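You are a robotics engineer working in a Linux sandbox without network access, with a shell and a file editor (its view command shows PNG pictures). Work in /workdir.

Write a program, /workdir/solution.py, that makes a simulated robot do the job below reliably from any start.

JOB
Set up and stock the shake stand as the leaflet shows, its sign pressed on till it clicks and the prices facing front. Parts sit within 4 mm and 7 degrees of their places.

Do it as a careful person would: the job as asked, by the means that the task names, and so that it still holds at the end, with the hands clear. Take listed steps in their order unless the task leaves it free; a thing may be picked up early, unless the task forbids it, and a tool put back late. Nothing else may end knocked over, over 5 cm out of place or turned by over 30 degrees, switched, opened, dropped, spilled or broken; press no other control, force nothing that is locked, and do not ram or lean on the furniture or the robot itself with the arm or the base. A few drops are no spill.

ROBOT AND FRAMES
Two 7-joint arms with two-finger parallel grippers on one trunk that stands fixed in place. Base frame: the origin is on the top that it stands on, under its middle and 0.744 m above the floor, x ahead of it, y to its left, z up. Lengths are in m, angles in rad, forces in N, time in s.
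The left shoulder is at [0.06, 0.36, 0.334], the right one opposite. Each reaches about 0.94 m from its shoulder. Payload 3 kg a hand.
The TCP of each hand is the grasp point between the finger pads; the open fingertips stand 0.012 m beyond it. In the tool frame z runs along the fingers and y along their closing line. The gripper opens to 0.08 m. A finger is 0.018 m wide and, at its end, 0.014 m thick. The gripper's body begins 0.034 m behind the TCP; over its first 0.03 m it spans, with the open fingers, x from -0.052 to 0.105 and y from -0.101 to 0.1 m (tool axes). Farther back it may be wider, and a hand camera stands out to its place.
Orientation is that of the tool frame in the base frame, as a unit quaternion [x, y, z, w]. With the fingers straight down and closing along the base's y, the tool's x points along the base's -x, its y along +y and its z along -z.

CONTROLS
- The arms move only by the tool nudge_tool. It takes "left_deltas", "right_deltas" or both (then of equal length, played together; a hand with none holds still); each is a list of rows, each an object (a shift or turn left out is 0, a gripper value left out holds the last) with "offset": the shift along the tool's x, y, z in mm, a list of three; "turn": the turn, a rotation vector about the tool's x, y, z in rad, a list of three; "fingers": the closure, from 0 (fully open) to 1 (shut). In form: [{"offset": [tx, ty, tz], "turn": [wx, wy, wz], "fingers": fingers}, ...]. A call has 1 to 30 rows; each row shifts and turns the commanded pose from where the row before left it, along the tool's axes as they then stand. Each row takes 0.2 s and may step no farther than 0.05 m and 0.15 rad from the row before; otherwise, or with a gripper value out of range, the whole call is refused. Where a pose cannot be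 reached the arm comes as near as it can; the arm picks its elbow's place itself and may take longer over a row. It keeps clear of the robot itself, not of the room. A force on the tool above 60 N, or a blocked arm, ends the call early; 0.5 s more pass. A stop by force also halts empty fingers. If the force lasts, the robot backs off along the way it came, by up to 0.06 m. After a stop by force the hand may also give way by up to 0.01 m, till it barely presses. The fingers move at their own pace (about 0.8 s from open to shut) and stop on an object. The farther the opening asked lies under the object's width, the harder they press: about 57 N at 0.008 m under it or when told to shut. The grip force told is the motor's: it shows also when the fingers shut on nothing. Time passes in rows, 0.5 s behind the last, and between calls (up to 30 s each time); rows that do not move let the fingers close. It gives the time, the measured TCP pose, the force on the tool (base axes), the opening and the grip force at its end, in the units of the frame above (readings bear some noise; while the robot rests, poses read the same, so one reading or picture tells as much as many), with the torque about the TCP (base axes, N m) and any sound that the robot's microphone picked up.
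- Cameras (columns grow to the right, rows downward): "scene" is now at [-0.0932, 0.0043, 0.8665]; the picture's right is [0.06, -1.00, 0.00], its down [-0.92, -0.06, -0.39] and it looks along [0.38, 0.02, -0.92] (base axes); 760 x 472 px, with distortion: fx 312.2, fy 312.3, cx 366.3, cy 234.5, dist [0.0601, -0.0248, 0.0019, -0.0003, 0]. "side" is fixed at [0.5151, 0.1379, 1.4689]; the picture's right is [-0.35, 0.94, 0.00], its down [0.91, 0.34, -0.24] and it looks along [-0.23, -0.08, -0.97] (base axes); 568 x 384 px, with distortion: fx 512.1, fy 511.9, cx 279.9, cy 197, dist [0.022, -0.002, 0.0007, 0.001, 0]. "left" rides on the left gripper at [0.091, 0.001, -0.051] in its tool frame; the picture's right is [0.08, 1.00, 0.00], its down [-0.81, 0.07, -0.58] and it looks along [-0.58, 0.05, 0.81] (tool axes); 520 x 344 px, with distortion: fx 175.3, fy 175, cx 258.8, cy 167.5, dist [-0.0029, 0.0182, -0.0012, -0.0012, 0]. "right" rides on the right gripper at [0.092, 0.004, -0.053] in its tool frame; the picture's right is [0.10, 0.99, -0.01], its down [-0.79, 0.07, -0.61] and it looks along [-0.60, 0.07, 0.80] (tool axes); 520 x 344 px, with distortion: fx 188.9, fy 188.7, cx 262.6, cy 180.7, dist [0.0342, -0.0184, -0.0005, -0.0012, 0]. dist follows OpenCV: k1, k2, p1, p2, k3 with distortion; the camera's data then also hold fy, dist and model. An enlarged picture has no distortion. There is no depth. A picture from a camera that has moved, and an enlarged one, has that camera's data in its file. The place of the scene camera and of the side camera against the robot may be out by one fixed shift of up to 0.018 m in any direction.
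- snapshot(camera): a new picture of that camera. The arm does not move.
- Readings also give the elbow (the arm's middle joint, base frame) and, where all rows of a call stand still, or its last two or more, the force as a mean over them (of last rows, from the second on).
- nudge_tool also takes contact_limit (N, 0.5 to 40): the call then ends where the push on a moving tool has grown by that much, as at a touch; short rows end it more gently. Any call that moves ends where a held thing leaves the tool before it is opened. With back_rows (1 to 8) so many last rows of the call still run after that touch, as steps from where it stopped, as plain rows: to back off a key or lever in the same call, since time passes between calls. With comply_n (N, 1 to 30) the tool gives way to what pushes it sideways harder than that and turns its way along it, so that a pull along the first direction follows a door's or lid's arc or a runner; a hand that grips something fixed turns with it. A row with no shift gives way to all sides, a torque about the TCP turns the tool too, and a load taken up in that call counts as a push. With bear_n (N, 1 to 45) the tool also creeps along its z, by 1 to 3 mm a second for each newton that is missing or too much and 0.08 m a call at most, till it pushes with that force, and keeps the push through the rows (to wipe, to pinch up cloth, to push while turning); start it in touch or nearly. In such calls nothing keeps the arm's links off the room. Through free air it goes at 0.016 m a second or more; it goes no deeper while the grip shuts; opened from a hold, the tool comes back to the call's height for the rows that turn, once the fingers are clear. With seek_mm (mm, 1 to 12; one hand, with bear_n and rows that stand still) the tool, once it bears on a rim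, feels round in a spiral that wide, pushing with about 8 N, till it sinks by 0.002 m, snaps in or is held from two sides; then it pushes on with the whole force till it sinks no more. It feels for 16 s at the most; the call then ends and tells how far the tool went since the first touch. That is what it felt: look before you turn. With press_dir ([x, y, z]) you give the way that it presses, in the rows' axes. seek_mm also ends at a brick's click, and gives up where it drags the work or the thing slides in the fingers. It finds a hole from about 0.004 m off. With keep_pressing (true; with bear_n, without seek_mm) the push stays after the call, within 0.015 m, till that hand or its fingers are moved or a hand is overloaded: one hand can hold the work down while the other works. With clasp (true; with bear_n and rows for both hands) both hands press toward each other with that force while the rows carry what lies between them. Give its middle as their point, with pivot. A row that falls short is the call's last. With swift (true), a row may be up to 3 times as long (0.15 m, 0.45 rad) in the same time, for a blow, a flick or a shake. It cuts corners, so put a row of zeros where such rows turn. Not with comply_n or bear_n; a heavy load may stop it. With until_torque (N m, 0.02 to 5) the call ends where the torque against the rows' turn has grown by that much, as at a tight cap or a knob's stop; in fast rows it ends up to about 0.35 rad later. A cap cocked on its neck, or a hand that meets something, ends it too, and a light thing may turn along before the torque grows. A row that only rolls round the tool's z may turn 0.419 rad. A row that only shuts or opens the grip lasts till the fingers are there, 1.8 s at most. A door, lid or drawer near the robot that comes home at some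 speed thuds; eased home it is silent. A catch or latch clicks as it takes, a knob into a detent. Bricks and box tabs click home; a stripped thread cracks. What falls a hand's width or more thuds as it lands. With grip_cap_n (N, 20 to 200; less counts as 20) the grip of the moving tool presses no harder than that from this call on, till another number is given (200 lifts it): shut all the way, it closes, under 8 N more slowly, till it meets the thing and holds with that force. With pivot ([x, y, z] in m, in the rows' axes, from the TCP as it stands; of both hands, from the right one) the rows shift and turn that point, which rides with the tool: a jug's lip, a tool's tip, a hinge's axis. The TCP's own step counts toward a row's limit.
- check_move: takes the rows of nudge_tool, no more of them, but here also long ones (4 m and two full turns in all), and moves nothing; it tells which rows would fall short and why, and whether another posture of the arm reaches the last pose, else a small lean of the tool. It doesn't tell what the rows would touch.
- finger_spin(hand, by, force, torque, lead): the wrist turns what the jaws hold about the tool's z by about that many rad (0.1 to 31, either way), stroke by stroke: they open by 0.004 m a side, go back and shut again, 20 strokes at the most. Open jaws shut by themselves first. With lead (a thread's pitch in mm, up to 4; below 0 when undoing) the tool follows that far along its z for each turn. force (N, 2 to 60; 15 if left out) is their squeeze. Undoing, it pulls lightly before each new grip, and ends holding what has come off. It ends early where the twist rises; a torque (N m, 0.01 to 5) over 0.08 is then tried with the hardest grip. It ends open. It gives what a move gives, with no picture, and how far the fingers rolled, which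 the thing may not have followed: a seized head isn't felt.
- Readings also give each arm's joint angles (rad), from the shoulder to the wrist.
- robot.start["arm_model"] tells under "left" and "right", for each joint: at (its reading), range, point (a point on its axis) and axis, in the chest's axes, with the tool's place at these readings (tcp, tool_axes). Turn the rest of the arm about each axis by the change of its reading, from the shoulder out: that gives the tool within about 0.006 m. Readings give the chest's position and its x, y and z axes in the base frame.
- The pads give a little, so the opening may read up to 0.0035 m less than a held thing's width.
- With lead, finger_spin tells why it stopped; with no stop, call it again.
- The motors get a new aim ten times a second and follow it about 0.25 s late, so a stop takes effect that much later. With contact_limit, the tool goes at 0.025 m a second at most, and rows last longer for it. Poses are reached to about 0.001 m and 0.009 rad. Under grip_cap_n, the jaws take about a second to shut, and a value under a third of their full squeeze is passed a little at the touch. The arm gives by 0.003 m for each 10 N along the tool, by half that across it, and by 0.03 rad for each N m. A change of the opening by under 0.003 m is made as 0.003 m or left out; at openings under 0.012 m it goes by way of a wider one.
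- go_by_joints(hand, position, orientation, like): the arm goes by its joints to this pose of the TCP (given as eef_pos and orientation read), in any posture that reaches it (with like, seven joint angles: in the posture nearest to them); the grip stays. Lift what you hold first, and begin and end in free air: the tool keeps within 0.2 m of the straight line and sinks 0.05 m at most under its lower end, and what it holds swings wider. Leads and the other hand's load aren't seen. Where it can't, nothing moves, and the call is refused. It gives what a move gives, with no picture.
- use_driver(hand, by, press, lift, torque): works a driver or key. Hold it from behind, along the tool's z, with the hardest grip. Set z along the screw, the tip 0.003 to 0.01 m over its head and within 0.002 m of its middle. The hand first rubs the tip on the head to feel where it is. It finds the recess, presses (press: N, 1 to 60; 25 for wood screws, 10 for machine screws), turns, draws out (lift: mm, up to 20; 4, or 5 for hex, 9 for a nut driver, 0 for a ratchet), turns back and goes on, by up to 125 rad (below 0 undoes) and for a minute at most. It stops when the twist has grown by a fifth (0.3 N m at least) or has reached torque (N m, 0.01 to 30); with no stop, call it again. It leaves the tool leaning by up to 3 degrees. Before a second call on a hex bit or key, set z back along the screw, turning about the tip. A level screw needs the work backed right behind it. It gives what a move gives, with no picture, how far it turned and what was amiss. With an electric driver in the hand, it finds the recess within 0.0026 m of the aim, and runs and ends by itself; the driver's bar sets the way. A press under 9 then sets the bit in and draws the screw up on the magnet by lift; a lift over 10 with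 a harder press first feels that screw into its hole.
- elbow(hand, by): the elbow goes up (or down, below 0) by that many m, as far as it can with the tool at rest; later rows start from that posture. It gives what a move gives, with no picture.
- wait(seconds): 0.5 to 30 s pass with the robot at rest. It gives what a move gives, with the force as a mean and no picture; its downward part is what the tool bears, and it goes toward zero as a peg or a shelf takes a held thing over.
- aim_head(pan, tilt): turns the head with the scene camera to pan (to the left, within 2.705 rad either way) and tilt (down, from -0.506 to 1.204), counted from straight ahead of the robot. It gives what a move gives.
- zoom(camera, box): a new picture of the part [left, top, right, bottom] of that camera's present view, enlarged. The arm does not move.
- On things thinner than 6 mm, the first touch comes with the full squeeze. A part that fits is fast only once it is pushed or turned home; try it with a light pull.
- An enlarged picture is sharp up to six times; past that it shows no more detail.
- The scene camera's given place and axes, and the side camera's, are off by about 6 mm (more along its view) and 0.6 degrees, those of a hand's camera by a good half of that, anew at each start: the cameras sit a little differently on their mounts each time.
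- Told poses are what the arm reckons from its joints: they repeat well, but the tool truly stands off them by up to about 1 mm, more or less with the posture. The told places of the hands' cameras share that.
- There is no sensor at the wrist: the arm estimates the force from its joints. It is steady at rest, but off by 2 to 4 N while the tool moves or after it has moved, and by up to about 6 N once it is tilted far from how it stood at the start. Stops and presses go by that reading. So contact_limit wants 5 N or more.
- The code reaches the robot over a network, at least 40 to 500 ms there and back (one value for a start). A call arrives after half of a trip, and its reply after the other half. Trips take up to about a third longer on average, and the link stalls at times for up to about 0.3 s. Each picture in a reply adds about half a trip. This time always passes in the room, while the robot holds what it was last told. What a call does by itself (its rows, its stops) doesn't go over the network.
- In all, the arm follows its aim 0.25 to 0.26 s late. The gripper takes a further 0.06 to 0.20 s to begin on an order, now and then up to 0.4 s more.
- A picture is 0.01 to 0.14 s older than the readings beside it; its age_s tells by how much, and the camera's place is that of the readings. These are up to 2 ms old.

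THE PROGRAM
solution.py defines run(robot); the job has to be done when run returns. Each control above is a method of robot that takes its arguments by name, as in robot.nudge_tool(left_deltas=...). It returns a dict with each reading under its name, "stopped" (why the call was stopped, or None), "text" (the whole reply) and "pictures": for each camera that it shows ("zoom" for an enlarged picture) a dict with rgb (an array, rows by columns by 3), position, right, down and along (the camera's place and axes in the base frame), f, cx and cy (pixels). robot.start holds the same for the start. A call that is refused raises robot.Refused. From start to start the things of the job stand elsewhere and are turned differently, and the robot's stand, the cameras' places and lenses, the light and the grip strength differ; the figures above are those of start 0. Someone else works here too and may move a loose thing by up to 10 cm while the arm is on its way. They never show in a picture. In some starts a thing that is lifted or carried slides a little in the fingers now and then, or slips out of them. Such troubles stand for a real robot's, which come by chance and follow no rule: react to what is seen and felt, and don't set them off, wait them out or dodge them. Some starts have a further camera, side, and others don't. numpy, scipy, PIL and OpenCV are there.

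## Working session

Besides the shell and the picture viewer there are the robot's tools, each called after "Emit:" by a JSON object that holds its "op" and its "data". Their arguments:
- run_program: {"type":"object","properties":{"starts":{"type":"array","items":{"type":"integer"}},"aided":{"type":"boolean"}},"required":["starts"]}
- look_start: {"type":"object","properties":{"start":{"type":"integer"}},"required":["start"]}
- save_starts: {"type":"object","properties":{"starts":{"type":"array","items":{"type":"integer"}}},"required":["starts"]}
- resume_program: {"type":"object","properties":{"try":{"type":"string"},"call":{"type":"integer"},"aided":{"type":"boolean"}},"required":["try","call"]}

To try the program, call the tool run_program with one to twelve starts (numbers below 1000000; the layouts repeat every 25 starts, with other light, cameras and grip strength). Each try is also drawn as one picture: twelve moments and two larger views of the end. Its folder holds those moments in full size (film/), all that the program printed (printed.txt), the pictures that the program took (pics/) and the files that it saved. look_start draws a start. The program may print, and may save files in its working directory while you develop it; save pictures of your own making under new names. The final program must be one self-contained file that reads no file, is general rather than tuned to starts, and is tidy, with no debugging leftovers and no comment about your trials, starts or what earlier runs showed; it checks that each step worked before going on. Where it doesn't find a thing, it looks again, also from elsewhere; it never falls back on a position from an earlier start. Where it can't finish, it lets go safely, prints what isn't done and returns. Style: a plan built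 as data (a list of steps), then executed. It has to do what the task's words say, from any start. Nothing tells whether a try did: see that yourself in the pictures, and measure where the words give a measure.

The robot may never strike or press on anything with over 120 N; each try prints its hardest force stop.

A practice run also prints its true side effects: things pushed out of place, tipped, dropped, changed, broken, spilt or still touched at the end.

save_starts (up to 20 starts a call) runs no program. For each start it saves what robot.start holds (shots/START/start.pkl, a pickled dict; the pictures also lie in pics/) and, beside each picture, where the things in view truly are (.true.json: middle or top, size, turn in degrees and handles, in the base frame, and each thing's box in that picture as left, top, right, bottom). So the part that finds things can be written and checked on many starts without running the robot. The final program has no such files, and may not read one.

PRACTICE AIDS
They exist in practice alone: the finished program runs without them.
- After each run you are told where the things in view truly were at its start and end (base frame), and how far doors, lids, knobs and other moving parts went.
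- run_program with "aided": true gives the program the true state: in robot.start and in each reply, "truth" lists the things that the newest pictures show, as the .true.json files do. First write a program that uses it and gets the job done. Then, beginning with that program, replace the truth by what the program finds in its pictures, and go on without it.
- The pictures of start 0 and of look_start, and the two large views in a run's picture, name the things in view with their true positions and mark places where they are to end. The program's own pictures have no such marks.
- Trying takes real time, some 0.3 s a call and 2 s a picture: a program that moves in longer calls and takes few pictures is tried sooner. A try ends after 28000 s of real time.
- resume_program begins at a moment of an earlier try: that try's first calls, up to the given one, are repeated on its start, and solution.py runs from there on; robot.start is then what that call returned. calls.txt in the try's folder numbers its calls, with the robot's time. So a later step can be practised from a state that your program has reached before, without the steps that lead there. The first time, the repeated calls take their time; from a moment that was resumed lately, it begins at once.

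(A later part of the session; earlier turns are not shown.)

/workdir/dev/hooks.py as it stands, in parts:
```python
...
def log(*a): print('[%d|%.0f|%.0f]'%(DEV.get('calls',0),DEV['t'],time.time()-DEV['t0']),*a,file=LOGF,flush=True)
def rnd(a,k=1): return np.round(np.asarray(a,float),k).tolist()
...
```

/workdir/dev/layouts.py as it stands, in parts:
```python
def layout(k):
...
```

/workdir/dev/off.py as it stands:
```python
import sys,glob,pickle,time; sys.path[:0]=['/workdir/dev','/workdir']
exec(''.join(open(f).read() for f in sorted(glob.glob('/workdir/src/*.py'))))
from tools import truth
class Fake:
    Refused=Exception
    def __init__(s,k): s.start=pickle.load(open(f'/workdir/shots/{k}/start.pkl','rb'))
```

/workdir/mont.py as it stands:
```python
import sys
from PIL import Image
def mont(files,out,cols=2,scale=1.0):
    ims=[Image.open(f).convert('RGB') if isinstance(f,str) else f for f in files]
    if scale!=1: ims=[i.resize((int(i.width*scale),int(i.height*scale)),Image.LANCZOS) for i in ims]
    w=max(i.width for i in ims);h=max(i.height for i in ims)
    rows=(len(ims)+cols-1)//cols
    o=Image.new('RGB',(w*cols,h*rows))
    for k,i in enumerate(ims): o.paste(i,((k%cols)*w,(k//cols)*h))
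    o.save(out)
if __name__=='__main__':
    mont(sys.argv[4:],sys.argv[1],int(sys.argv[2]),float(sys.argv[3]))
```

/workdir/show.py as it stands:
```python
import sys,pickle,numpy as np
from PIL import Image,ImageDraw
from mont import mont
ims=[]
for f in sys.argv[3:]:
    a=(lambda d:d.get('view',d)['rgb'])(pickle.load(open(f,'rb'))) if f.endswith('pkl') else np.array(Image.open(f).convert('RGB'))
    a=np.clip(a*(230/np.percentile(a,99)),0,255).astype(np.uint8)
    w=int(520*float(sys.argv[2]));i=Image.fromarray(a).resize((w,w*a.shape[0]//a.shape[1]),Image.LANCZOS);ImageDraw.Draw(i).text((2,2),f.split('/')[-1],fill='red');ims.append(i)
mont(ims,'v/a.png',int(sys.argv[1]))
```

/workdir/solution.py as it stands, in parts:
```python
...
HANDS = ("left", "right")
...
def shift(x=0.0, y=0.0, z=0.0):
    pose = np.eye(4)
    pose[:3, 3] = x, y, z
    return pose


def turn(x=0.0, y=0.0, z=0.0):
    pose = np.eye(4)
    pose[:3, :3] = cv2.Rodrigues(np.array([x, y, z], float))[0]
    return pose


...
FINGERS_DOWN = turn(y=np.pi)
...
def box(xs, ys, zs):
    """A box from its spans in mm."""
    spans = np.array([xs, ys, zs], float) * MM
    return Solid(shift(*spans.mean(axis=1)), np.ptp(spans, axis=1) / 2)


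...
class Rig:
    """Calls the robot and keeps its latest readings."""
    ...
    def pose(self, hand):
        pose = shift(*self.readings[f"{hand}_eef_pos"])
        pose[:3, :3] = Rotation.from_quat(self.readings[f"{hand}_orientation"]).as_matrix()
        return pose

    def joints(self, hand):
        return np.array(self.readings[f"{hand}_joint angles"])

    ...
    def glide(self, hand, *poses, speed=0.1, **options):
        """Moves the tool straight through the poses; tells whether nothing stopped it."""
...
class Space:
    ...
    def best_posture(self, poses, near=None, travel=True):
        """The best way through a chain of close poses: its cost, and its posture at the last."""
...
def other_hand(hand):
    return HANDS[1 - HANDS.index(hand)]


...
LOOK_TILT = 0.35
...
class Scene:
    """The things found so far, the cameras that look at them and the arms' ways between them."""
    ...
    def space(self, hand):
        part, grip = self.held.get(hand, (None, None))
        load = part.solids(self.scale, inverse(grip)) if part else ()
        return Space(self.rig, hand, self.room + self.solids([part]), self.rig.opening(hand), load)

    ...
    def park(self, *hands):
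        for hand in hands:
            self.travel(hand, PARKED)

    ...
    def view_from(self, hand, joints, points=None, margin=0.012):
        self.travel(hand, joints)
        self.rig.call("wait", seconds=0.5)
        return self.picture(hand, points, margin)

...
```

View /workdir/v/a.png

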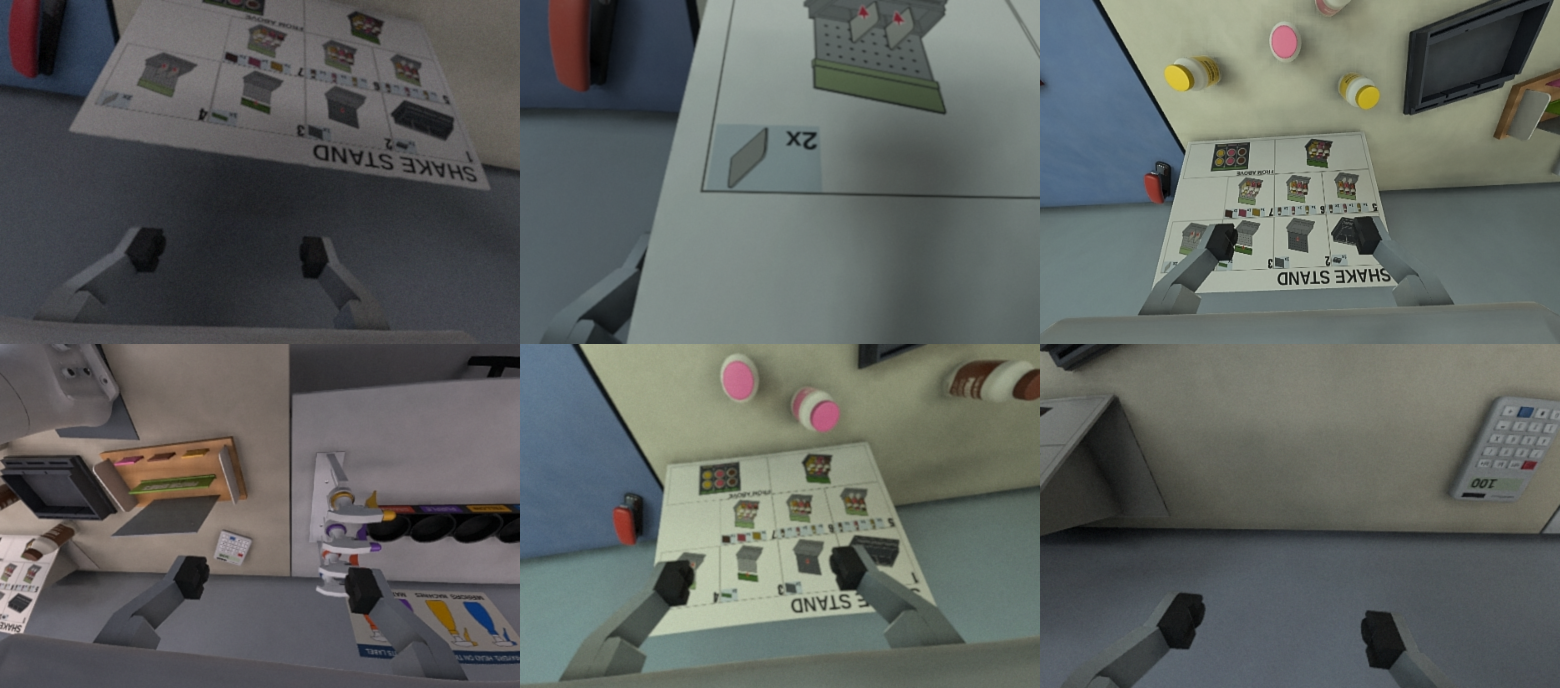

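```bash
cd /workdir && python3 - <<'E'
exec(open('dev/ld.py').read());exec(open('dev/layouts.py').read())
for k in [*range(12),25,30,50]:
    s=Fake(k).start;L=layout(k%25)['leaflet'];print(k,rnd(s['left_eef_pos'],2),rnd(s['right_eef_pos'],2),L['centre'],L['size'],L['yaw'])
E
cat > dev/e9.py <<'E'
def run(robot):
    try: run2(robot)
    except Exception: log(traceback.format_exc())
def run2(robot):
    rig=Rig(robot);sc=Scene(rig)
    sc.room=[box((-500,1000),(-1500,1500),(-100,300)),box((630,1000),(-1500,1500),(0,2000))]
    for h in HANDS: rig.glide(h,shift(-0.14,0,0.08)@rig.pose(h),speed=0.2)
    for h,x,y in(('left',0.32,0.08),('left',0.28,0.4),('right',0.32,-0.12),('right',0.28,-0.45)):
        sc.park(other_hand(h))
        tool=shift(x,y,0.52)@FINGERS_DOWN@turn(y=LOOK_TILT)@shift(*-sc.brackets[h][:3,3])
        c,q=sc.space(h).best_posture([tool],rig.joints(h));log(h,c,q)
        sc.view_from(h,q)
E
cat src/*.py dev/hooks.py dev/e9.py > solution.py
```

```text
0 [0.57, 0.0, 0.33] [0.57, -0.36, 0.33] [0.515, -0.3, 0.12] [0.393, 0.18, 0.248] -94.0
1 [0.52, 0.36, 0.3] [0.69, -0.36, 0.24] [0.599, -0.169, 0.138] [0.438, 0.201, 0.277] -89.0
2 [0.56, 0.37, 0.27] [0.49, -0.19, 0.29] [0.649, -0.168, 0.122] [0.418, 0.192, 0.264] -89.0
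3 [0.58, 0.23, 0.34] [0.53, -0.19, 0.24] [0.628, -0.252, 0.135] [0.454, 0.208, 0.287] -91.0
4 [0.62, 0.24, 0.28] [0.55, -0.28, 0.34] [0.631, -0.23, 0.136] [0.454, 0.208, 0.287] -89.0
5 [0.61, -0.01, 0.34] [0.45, -0.5, 0.32] [0.63, -0.555, 0.14] [0.45, 0.206, 0.284] -90.0
6 [0.51, 0.33, 0.26] [0.65, -0.08, 0.25] [0.598, -0.243, 0.119] [0.404, 0.185, 0.255] -99.0
7 [0.12, 0.78, 0.35] [0.48, 0.03, 0.33] [0.602, -0.161, 0.129] [0.418, 0.192, 0.264] -85.0
8 [0.56, 0.21, 0.26] [0.53, -0.22, 0.32] [0.629, -0.128, 0.134] [0.44, 0.202, 0.278] -84.0
9 [0.64, 0.2, 0.25] [0.56, -0.37, 0.29] [0.609, -0.273, 0.126] [0.427, 0.196, 0.269] -92.0
10 [0.52, 0.26, 0.31] [0.59, -0.19, 0.25] [0.656, -0.22, 0.12] [0.394, 0.181, 0.249] -86.0
11 [0.47, 0.22, 0.33] [0.52, -0.19, 0.27] [0.67, -0.233, 0.141] [0.452, 0.207, 0.285] -88.0
25 [0.6, -0.0, 0.34] [0.57, -0.36, 0.34] [0.515, -0.3, 0.12] [0.393, 0.18, 0.248] -94.0
30 [0.59, -0.0, 0.34] [0.47, -0.48, 0.29] [0.63, -0.555, 0.14] [0.45, 0.206, 0.284] -90.0
50 [0.48, -0.01, 0.29] [0.57, -0.36, 0.29] [0.515, -0.3, 0.12] [0.393, 0.18, 0.248] -94.0
```

Emit:
{"op": "run_program", "data": {"starts": [100], "aided": true}}

```text
start 100: the program ran to its end; ended at 26 s after 19 calls; force stops 0; side effects: none; picture: runs/020_start100/film.png
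truly, at the start (base frame, m): stand base middle [0.211, 0.008, 0.018], turned 61.0 degrees; punched back panel middle [0.323, 0.4, 0.072], turned -85.0 degrees; lane divider middle [0.266, 0.523, 0.029], turned 95.0 degrees; lane divider middle [0.286, 0.269, 0.029], turned 95.0 degrees; price ticket middle [0.224, 0.392, 0.021], turned 95.0 degrees; shake bottle middle [0.287, -0.166, 0.054], turned -8.0 degrees; shake bottle middle [0.321, -0.284, 0.054], turned -148.0 degrees; price ticket middle [0.229, 0.321, 0.021], turned 95.0 degrees; shake bottle middle [0.147, -0.44, 0.054], turned 87.0 degrees; shake bottle middle [0.277, -0.395, 0.054], turned -165.0 degrees; price ticket middle [0.218, 0.462, 0.021], turned 95.0 degrees; shake bottle middle [0.199, -0.165, 0.054], turned 156.0 degrees; shake bottle middle [0.376, -0.199, 0.054], turned 61.0 degrees; header sign middle [0.28, 0.396, 0.029], turned 95.0 degrees; stand leaflet middle [0.515, -0.3, 0.12], turned -94.0 degrees; stapler arm middle [0.51, -0.699, 0.036], turned to -0.0 degrees (shut 0.0, open 9.0)
truly, at the end (base frame, m): stand base middle [0.211, 0.008, 0.018], turned 61.0 degrees; punched back panel middle [0.323, 0.4, 0.072], turned -85.0 degrees; lane divider middle [0.266, 0.523, 0.029], turned 95.0 degrees; lane divider middle [0.286, 0.269, 0.029], turned 95.0 degrees; price ticket middle [0.224, 0.392, 0.021], turned 95.0 degrees; shake bottle middle [0.287, -0.166, 0.054], turned -8.0 degrees; shake bottle middle [0.321, -0.284, 0.054], turned -148.0 degrees; price ticket middle [0.229, 0.321, 0.021], turned 95.0 degrees; shake bottle middle [0.147, -0.44, 0.054], turned 87.0 degrees; shake bottle middle [0.277, -0.395, 0.054], turned -165.0 degrees; price ticket middle [0.218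, 0.462, 0.021], turned 95.0 degrees; shake bottle middle [0.199, -0.165, 0.054], turned 156.0 degrees; shake bottle middle [0.376, -0.199, 0.054], turned 61.0 degrees; header sign middle [0.28, 0.396, 0.029], turned 95.0 degrees; yellow-collared spray head middle [0.275, 0.762, 0.095], turned -94.0 degrees; purple-collared spray head middle [0.345, 0.757, 0.095], turned -94.0 degrees
truly, parts that move: stapler arm turns from 0 (shut) to 9 (open) degrees: -0 at the start, -0 to -0 on the way, -0 at the end
```

```bash
cd /workdir && d=$(ls -d runs/* | tail -1); echo $d; grep -v ODD $d/log.txt | cut -c1-170; python3 show.py 2 1.3 $d/p00*.pkl
```

```text
runs/020_start100
[5|7|5] left 0.13263585426298033 [ 0.41937753 -0.22589307  0.17284453  1.991441    0.22928996  1.66748612
  0.57044526]
[8|10|7] left 0.17338902955756022 [ 0.05921599 -0.61794489 -0.12282333  2.31686734 -0.08277763  1.78926339
 -0.03215263]
[12|16|12] right 0.3825952693377064 [-0.08836771 -0.33622709  0.53881224  2.05160592  0.30609868  1.70821206
  0.38966589]
[16|23|15] right 0.1591252829826904 [-0.17936537 -0.58182465 -0.04304579  2.30633042 -0.09733252  1.75900158
 -0.212932  ]
```

View /workdir/v/a.png

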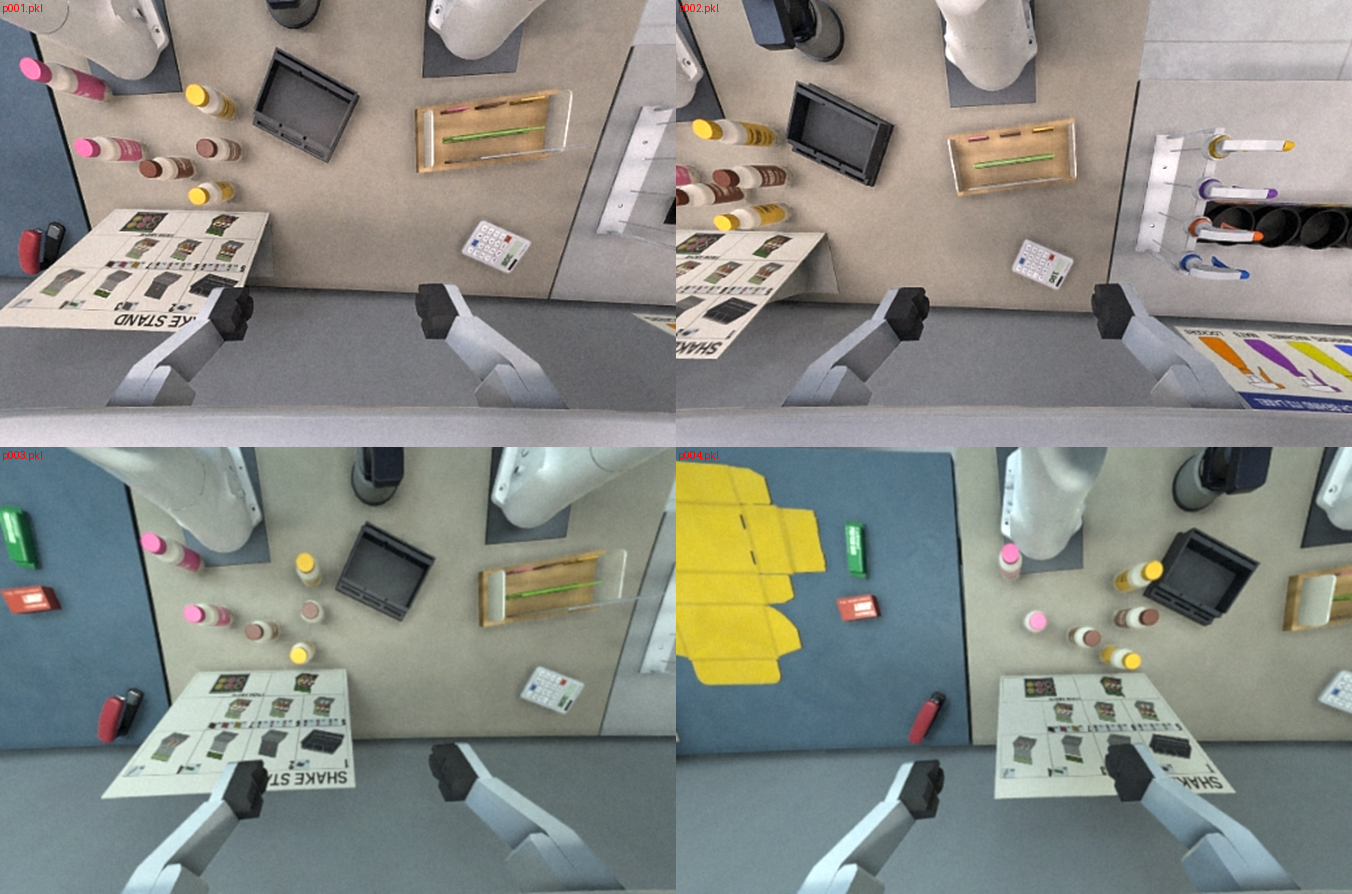

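```bash
cd /workdir && ls -la . src dev && wc -l src/*.py dev/*.py
```

```text
.:
total 104
drwxr-xr-x  9 agent agent  4096 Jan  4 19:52 .
drwxr-xr-x 22 root  root   4096 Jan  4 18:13 ..
drwxr-xr-x  2 agent agent  4096 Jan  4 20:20 dev
-rw-r--r--  1 agent agent     0 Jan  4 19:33 log.txt
-rw-r--r--  1 agent agent   566 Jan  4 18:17 mont.py
drwxr-xr-x  2 agent agent  4096 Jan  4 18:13 pics
drwxr-xr-x 34 agent agent  4096 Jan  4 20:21 runs
drwxr-xr-x 34 agent agent  4096 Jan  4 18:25 shots
-rw-r--r--  1 agent agent   527 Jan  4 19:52 show.py
-rw-r--r--  1 agent agent 60594 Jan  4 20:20 solution.py
drwxr-xr-x  2 agent agent  4096 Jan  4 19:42 src
drwxr-xr-x  3 agent agent  4096 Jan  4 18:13 start0
-rw-r--r--  1 agent agent     0 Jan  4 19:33 swings.txt
drwxr-xr-x  2 agent agent  4096 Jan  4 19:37 v

dev:
total 156
drwxr-xr-x 2 agent agent 4096 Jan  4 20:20 .
drwxr-xr-x 9 agent agent 4096 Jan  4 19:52 ..
-rw-r--r-- 1 agent agent 6797 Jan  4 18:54 a1.py
-rw-r--r-- 1 agent agent 5342 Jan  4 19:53 a2.py
-rw-r--r-- 1 agent agent  932 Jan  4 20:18 col1.py
-rw-r--r-- 1 agent agent  872 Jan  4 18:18 e1.py
-rw-r--r-- 1 agent agent 2120 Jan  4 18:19 e2.py
-rw-r--r-- 1 agent agent 2232 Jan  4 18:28 e3.py
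-rw-r--r-- 1 agent agent 2579 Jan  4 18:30 e4.py
-rw-r--r-- 1 agent agent  423 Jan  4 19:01 e5.py
-rw-r--r-- 1 agent agent 1070 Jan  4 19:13 e6.py
-rw-r--r-- 1 agent agent 2261 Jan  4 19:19 e7.py
-rw-r--r-- 1 agent agent 2493 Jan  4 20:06 e8.py
-rw-r--r-- 1 agent agent  620 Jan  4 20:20 e9.py
-rw-r--r-- 1 agent agent  565 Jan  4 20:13 ev.py
-rw-r--r-- 1 agent agent 3674 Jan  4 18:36 fitbase.py
-rw-r--r-- 1 agent agent  771 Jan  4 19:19 gaps.py
-rw-r--r-- 1 agent agent 4102 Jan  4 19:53 hooks.py
-rw-r--r-- 1 agent agent 1872 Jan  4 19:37 layouts.py
-rw-r--r-- 1 agent agent 1514 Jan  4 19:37 ld.py
-rw-r--r-- 1 agent agent 3033 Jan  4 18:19 lib0.py
-rw-r--r-- 1 agent agent 3121 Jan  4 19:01 lib1.py
-rw-r--r-- 1 agent agent  293 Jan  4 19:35 off.py
-rw-r--r-- 1 agent agent 1678 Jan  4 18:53 study.py
-rw-r--r-- 1 agent agent 1671 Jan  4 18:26 t1.py
-rw-r--r-- 1 agent agent  412 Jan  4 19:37 t10.py
-rw-r--r-- 1 agent agent 1706 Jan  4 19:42 t11.py
-rw-r--r-- 1 agent agent  532 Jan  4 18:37 t2.py
-rw-r--r-- 1 agent agent  323 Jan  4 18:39 t3.py
-rw-r--r-- 1 agent agent 1433 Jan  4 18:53 t4.py
-rw-r--r-- 1 agent agent 1075 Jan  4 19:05 t5.py
-rw-r--r-- 1 agent agent  484 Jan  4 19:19 t6.py
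-rw-r--r-- 1 agent agent  709 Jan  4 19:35 t7.py
-rw-r--r-- 1 agent agent 1834 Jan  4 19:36 t8.py
-rw-r--r-- 1 agent agent 1504 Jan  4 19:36 t9.py
-rw-r--r-- 1 agent agent 2220 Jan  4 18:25 tools.py

src:
total 84
drwxr-xr-x 2 agent agent 4096 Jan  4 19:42 .
drwxr-xr-x 9 agent agent 4096 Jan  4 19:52 ..
-rw-r--r-- 1 agent agent 1872 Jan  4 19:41 10_geometry.py
-rw-r--r-- 1 agent agent 6419 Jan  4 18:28 20_arm.py
-rw-r--r-- 1 agent agent 5604 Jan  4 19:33 30_solids.py
-rw-r--r-- 1 agent agent 6397 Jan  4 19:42 40_views.py
-rw-r--r-- 1 agent agent 4072 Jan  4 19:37 45_things.py
-rw-r--r-- 1 agent agent 6570 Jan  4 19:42 47_fit.py
-rw-r--r-- 1 agent agent 4130 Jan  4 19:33 50_rig.py
-rw-r--r-- 1 agent agent 8771 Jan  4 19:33 60_motion.py
-rw-r--r-- 1 agent agent 8846 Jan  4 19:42 65_scene.py
-rw-r--r-- 1 agent agent 3191 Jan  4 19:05 70_grasps.py
    77 src/10_geometry.py
   122 src/20_arm.py
   127 src/30_solids.py
   124 src/40_views.py
    92 src/45_things.py
   130 src/47_fit.py
    98 src/50_rig.py
   171 src/60_motion.py
   173 src/65_scene.py
    72 src/70_grasps.py
    93 dev/a1.py
    72 dev/a2.py
    11 dev/col1.py
    18 dev/e1.py
    39 dev/e2.py
    42 dev/e3.py
    41 dev/e4.py
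     8 dev/e5.py
    13 dev/e6.py
    32 dev/e7.py
    31 dev/e8.py
    12 dev/e9.py
    10 dev/ev.py
    51 dev/fitbase.py
    11 dev/gaps.py
    60 dev/hooks.py
    24 dev/layouts.py
    26 dev/ld.py
    59 dev/lib0.py
    34 dev/lib1.py
     6 dev/off.py
    25 dev/study.py
    35 dev/t1.py
     7 dev/t10.py
    22 dev/t11.py
    11 dev/t2.py
     7 dev/t3.py
    23 dev/t4.py
    14 dev/t5.py
     4 dev/t6.py
    10 dev/t7.py
    23 dev/t8.py
    23 dev/t9.py
    43 dev/tools.py
  2126 total
```

```bash
cd /workdir && cat src/10_geometry.py src/20_arm.py src/30_solids.py
```

```text
import itertools
from dataclasses import dataclass, field
from functools import cached_property

import cv2
import numpy as np
from scipy import ndimage
from scipy.optimize import least_squares
from scipy.spatial.transform import Rotation

MM = 0.001
UP = np.array([0.0, 0.0, 1.0])
HANDS = ("left", "right")


class Trouble(Exception):
    """A step did not work out; the message says why."""


# ---------------------------------------------------------------------------
# Poses (4 x 4 matrices)
# ---------------------------------------------------------------------------

def shift(x=0.0, y=0.0, z=0.0):
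    pose = np.eye(4)
    pose[:3, 3] = x, y, z
    return pose


def turn(x=0.0, y=0.0, z=0.0):
    pose = np.eye(4)
    pose[:3, :3] = cv2.Rodrigues(np.array([x, y, z], float))[0]
    return pose


def inverse(pose):
    out = np.eye(4)
    out[:3, :3] = pose[:3, :3].T
    out[:3, 3] = -pose[:3, :3].T @ pose[:3, 3]
    return out


def apply(pose, points):
    return np.asarray(points, float) @ pose[:3, :3].T + pose[:3, 3]


def rotation_vector(pose):
    return Rotation.from_matrix(pose[:3, :3]).as_rotvec()


def small_motion(values):
    """The pose of a shift (first three values) and a rotation vector."""
    return shift(*values[:3]) @ turn(*values[3:6])


def yaw_of(pose):
    return float(np.arctan2(pose[1, 0], pose[0, 0]))


def gap_between(a, b):
    """Distance and angle from pose a to pose b."""
    step = inverse(a) @ b
    return np.linalg.norm(step[:3, 3]), np.linalg.norm(rotation_vector(step))


def blend(a, b, share):
    pose = a @ turn(*(rotation_vector(inverse(a) @ b) * share))
    pose[:3, 3] = a[:3, 3] + (b[:3, 3] - a[:3, 3]) * share
    return pose


def unit(vector):
    vector = np.asarray(vector, float)
    return vector / np.maximum(np.linalg.norm(vector, axis=-1, keepdims=True), 1e-12)


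FINGERS_DOWN = turn(y=np.pi)


# ---------------------------------------------------------------------------
# Arm kinematics
# ---------------------------------------------------------------------------

LINK_A = (0, 0, 0, 0.0825, -0.0825, 0, 0.088)
LINK_D = (0, 0, 0.316, 0, 0.384, 0, 0)
LINK_TWIST = np.pi / 2 * np.array([0, -1, 1, 1, -1, 1, 1])
JOINT_SIGN = np.array([1, 1, 1, -1, 1, -1, 1])
JOINT_ZERO = np.array([0, 0, 0, 0, 0, np.pi, np.pi / 4])
LAST_LINK_TO_TOOL = shift(z=0.207) @ turn(z=0.75 * np.pi)

# Balls that cover the links: link number, middle in the link's frame, radius (mm).
LINK_BALLS = np.array([
    (1, 0, -72, 0, 57), (1, 0, -30, 0, 60), (1, 0, -25, -70, 60),
    (2, 0, 0, 30, 60), (2, 0, 0, 72, 57), (2, 0, -70, 30, 60), (2, 0, -120, 0, 60),
    (2, 0, -170, 0, 60), (3, 0, 0, -100, 60), (3, 20, 20, -55, 55), (3, 82, 60, 0, 55),
    (3, 82, 20, 0, 55), (4, 0, 0, 20, 55), (4, 0, 0, 60, 55), (4, -60, 50, 20, 55),
    (4, -82, 95, 0, 58), (5, 0, 0, -255, 57), (5, 0, 0, -220, 57), (5, 0, 45, -180, 48),
    (5, 0, 75, -140, 33), (5, 0, 85, -105, 32), (5, 0, 88, -70, 34), (5, 0, 85, -40, 42),
    (5, 0, 80, 0, 52), (5, 0, 45, 0, 50), (6, 0, 0, 5, 50), (6, 45, 10, 0, 48),
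    (6, 88, 35, 0, 50), (6, 88, -10, 0, 47), (7, 0, 0, 62, 47), (7, 38, 38, 80, 25),
    (7, 52, 52, 84, 20)], float)


class Arm:
    """Kinematics of one arm. Joint angles are counted as the robot reads them."""

    def __init__(self, hand, start):
        model = start["arm_model"][hand]
        self.hand = hand
        self.low, self.high = np.array(model["range"]).T
        self.shoulder = np.add(start["chest position"], model["point"][0])
        self.mirror = np.diag([1.0, np.sign(model["axis"][0][2]), 1.0, 1.0])
        self.root = shift(*self.shoulder) @ self.mirror
        self.tip = LAST_LINK_TO_TOOL @ self.mirror

    def frames(self, joints):
        """Frames of the seven links and of the tool: (postures, 8, 4, 4)."""
        angles = np.atleast_2d(joints) * JOINT_SIGN + JOINT_ZERO
        cos, sin = np.cos(angles), np.sin(angles)
        cos_t, sin_t = np.cos(LINK_TWIST), np.sin(LINK_TWIST)
        steps = np.zeros(angles.shape + (4, 4))
        steps[..., 0, 0], steps[..., 0, 1], steps[..., 0, 3] = cos, -sin, LINK_A
        steps[..., 1, 0], steps[..., 1, 1] = sin * cos_t, cos * cos_t
        steps[..., 2, 0], steps[..., 2, 1] = sin * sin_t, cos * sin_t
        steps[..., 1, 2], steps[..., 1, 3] = -sin_t, -sin_t * LINK_D
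        steps[..., 2, 2], steps[..., 2, 3] = cos_t, cos_t * LINK_D
        steps[..., 3, 3] = 1
        frames = np.empty((len(angles), 8, 4, 4))
        frame = self.root
        for link in range(7):
            frame = frames[:, link] = frame @ steps[:, link]
        frames[:, 7] = frame @ self.tip
        return frames

    def tool(self, joints):
        return self.frames(joints)[0, 7]

    @staticmethod
    def balls(frames):
        """Middles of LINK_BALLS for each posture."""
        own = frames[:, LINK_BALLS[:, 0].astype(int) - 1]
        return np.einsum("nbij,bj->nbi", own[..., :3, :3], LINK_BALLS[:, 1:4] * MM) + own[..., :3, 3]

    def slack(self, joints):
        """How far the tightest joint is from the end of its range."""
        return np.minimum(joints - self.low, self.high - joints).min(axis=-1)

    def postures(self, pose, count=96):
        """Postures that reach the pose, solved in closed form for many last-joint angles."""
        last = np.linalg.inv(self.root) @ pose @ np.linalg.inv(self.tip)
        q7 = np.tile(np.linspace(self.low[6], self.high[6], count) + JOINT_ZERO[6], 2)
        branch = np.repeat([1.0, -1.0], count)
        x6 = np.outer(np.cos(q7), last[:3, 0]) - np.outer(np.sin(q7), last[:3, 1])
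        y6 = np.broadcast_to(-last[:3, 2], x6.shape)
        wrist = last[:3, 3] - LINK_A[6] * x6
        a, upper, fore = LINK_A[3], LINK_D[2], LINK_D[4]
        long_a, long_b = np.hypot(a, upper), np.hypot(a, fore)
        with np.errstate(invalid="ignore"):
            inner = np.arccos((long_a ** 2 + long_b ** 2 - (wrist ** 2).sum(1)) / (2 * long_a * long_b))
            bend = np.pi + np.arctan2(a, upper) + np.arctan2(a, fore) - inner
            along = fore + upper * np.cos(bend) + a * np.sin(bend)
            on_x, on_y = (wrist * x6).sum(1), (wrist * y6).sum(1)
            q6 = np.arctan2(on_x, on_y) + branch * np.arccos(along / np.hypot(on_x, on_y))
        q6 = (q6 + 1) % (2 * np.pi) - 1
        z5 = np.sin(q6)[:, None] * x6 + np.cos(q6)[:, None] * y6
        x5 = np.cos(q6)[:, None] * x6 - np.sin(q6)[:, None] * y6
        across = a * np.cos(bend) - upper * np.sin(bend) - a
        x4 = (wrist - along[:, None] * z5) / across[:, None]
        q5 = np.arctan2((np.cross(x4, x5) * z5).sum(1), (x4 * x5).sum(1))
        z3 = np.cos(bend)[:, None] * z5 - np.sin(bend)[:, None] * x4
        x3 = np.sin(bend)[:, None] * z5 + np.cos(bend)[:, None] * x4
        y3 = np.cross(z3, x3)
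        found = []
        for side in (1, -1):
            q1 = np.arctan2(side * z3[:, 1], side * z3[:, 0])
            q2 = side * np.arccos(np.clip(z3[:, 2], -1, 1))
            q3 = np.arctan2(side * y3[:, 2], -side * x3[:, 2])
            found.append(np.stack([q1, q2, q3, -bend, q5, q6, q7], axis=1))
        joints = (np.concatenate(found) - JOINT_ZERO) * JOINT_SIGN
        joints = joints[np.isfinite(joints).all(axis=1)]
        return joints[self.slack(joints) > 0]

    def follow(self, joints, pose):
        """The postures at a nearby pose that the least joint motion leads to, and which got there."""
        joints = np.array(np.atleast_2d(joints), float)
        for _ in range(8):
            frames = self.frames(joints)
            tool = frames[:, 7]
            twist = 0.5 * np.cross(tool[:, :3, :3], pose[:3, :3], axis=-2).sum(axis=-1)
            error = np.concatenate([pose[:3, 3] - tool[:, :3, 3], twist], axis=1)
            if np.abs(error).max() < 2e-4:
                break
            axes = frames[:, :7, :3, 2] * JOINT_SIGN[:, None] * self.mirror[1, 1]
            arms = tool[:, None, :3, 3] - frames[:, :7, :3, 3]
            columns = np.concatenate([np.cross(axes, arms), axes], axis=2)
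            gram = columns.transpose(0, 2, 1) @ columns + 1e-5 * np.eye(6)
            step = (columns @ np.linalg.solve(gram, error[..., None]))[..., 0]
            joints += step / np.maximum(1, np.abs(step).max(axis=1, keepdims=True) / 0.25)
        return joints, np.abs(error).max(axis=1) < 1e-3


# ---------------------------------------------------------------------------
# Solids, and the shapes of the robot's body and hands
# ---------------------------------------------------------------------------

@dataclass
class Solid:
    """A box, or a cylinder about its z axis, given by its middle and half sizes."""
    pose: np.ndarray
    half: np.ndarray
    round: bool = False

    def placed(self, pose, scale=1.0):
        own = self.pose.copy()
        own[:3, 3] *= scale
        return Solid(pose @ own, self.half * scale, self.round)

    def grown(self, margin):
        return Solid(self.pose, self.half + margin, self.round)

    def points(self, spacing=0.025):
        """Points spread over the solid."""
        xs, ys, zs = (np.linspace(-h, h, int(2 * h / spacing) + 2) for h in self.half)
        if self.round:
            ring = np.linspace(0, 2 * np.pi, 10, endpoint=False)
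            grid = [(self.half[0] * np.cos(a), self.half[0] * np.sin(a), z) for a in ring for z in zs]
        else:
            grid = list(itertools.product(xs, ys, zs))
        return apply(self.pose, grid)


def box(xs, ys, zs):
    """A box from its spans in mm."""
    spans = np.array([xs, ys, zs], float) * MM
    return Solid(shift(*spans.mean(axis=1)), np.ptp(spans, axis=1) / 2)


def drum(radius, zs, x=0, y=0):
    """An upright cylinder from its measures in mm."""
    solid = box((x - radius, x + radius), (y - radius, y + radius), zs)
    solid.round = True
    return solid


class Obstacles:
    """Many solids, stacked for fast queries."""

    def __init__(self, solids):
        self.axes = np.array([s.pose[:3, :3] for s in solids], np.float32).reshape(-1, 3, 3)
        self.offsets = np.array([s.pose[:3, 3] @ s.pose[:3, :3] for s in solids], np.float32).reshape(-1, 3)
        self.half = np.array([s.half for s in solids], np.float32).reshape(-1, 3)
        self.round = np.array([s.round for s in solids], bool)

    def local(self, points):
        flat = np.asarray(points, np.float32).reshape(-1, 3)
        return [flat @ self.axes[:, :, k].T - self.offsets[:, k] for k in range(3)]

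    def distance(self, points):
        """Signed distance from each point to the nearest solid."""
        x, y, z = self.local(points)
        x[:, self.round] = np.hypot(x[:, self.round], y[:, self.round])
        y[:, self.round] = 0
        x, y, z = (np.abs(v) - self.half[:, k] for k, v in enumerate((x, y, z)))
        outside = np.sqrt(sum(np.maximum(v, 0) ** 2 for v in (x, y, z)))
        inside = np.minimum(np.maximum(np.maximum(x, y), z), 0)
        return (outside + inside).min(axis=1, initial=9.0).reshape(np.shape(points)[:-1])

    def hide(self, eye, points, depth=0.0):
        """Which points the solids, taken smaller by depth all round, hide from the eye."""
        ends, origin = self.local(points), self.local(eye)
        ways = [end - o for end, o in zip(ends, origin)]
        half = self.half - depth
        enter, leave = np.zeros_like(ways[0]), np.ones_like(ways[0])
        for k in range(3):
            way = np.where(np.abs(ways[k]) < 1e-9, 1e-9, ways[k])
            a, b = (-half[:, k] - origin[k]) / way, (half[:, k] - origin[k]) / way
            enter, leave = np.maximum(enter, np.minimum(a, b)), np.minimum(leave, np.maximum(a, b))
        square = np.maximum(ways[0] ** 2 + ways[1] ** 2, 1e-12)
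        nearest = -(origin[0] * ways[0] + origin[1] * ways[1]) / square
        spread = nearest ** 2 - (origin[0] ** 2 + origin[1] ** 2 - half[:, 0] ** 2) / square
        spread = np.sqrt(np.maximum(spread, 0))
        enter = np.where(self.round, np.maximum(enter, nearest - spread), enter)
        leave = np.where(self.round, np.minimum(leave, nearest + spread), leave)
        return (leave > enter).any(axis=1)


def ball_grid(xs, ys, zs, radius):
    return [(x, y, z, radius) for x in xs for y in ys for z in zs]


# Balls (x, y, z, radius) in the tool frame: the gripper's body, the block on it and its camera.
HAND_BALLS = MM * np.array(
    ball_grid([0], np.linspace(-83, 83, 9), [-53, -71, -90], 20)
    + ball_grid([-14, 14], np.linspace(-96, 96, 13), [-39], 5)
    + ball_grid([-48], [-12, 0, 12], [-49, -63, -77], 5) + ball_grid([-34], [-9, 9], [-52], 7)
    + [(92, 0, -66, 22), (66, 0, -78, 10), (45, 0, -86, 12)], float)

HAND_SOLIDS = [box((-20, 20), (-102, 102), (-106, -34)), box((-52, -28), (-16, 16), (-81, -45))]
CAMERA_SOLIDS = [box((74, 110), (-18, 18), (-84, -48)), box((20, 80), (-7, 7), (-98, -66))]


def finger_balls(opening):
    finger = np.array(ball_grid([-7, 0, 7], [2, 12], [10, 3, -4], 2)
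                      + ball_grid([-5, 5], [17], [-14], 5) + ball_grid([-4, 4], [19], [-27], 7), float) * MM
    finger[:, 1] += opening / 2
    return np.concatenate([finger, finger * [1, -1, 1, 1]])


def finger_solids(opening):
    gap = opening / 2 / MM
    return [box(xs, (side * (gap + near), side * (gap + far)), zs) for side in (-1, 1)
            for xs, near, far, zs in (((-9, 9), 0, 15, (-6, 12)), ((-10, 10), 8, 21, (-14, -6)),
                                      ((-11, 11), 12, 27, (-34, -14)))]


def feet_solids(arms):
    foot = (drum(75, (0, 45)), drum(60, (0, 260)),
            box((-155, -10), (-95, 95), (0, 45)), box((-140, 0), (-65, 65), (0, 140)))
    return [solid.placed(shift(*arm.shoulder[:2])) for arm in arms for solid in foot]


def trunk_solids(arms):
    """The head's pole and the feet of the arms."""
    lean = shift(z=0.1) @ turn(y=-0.23)
    return [drum(60, (0, 60)), box((-130, 62), (-25, 25), (50, 112)), drum(25, (0, 850)).placed(lean),
            *feet_solids(arms)]
```

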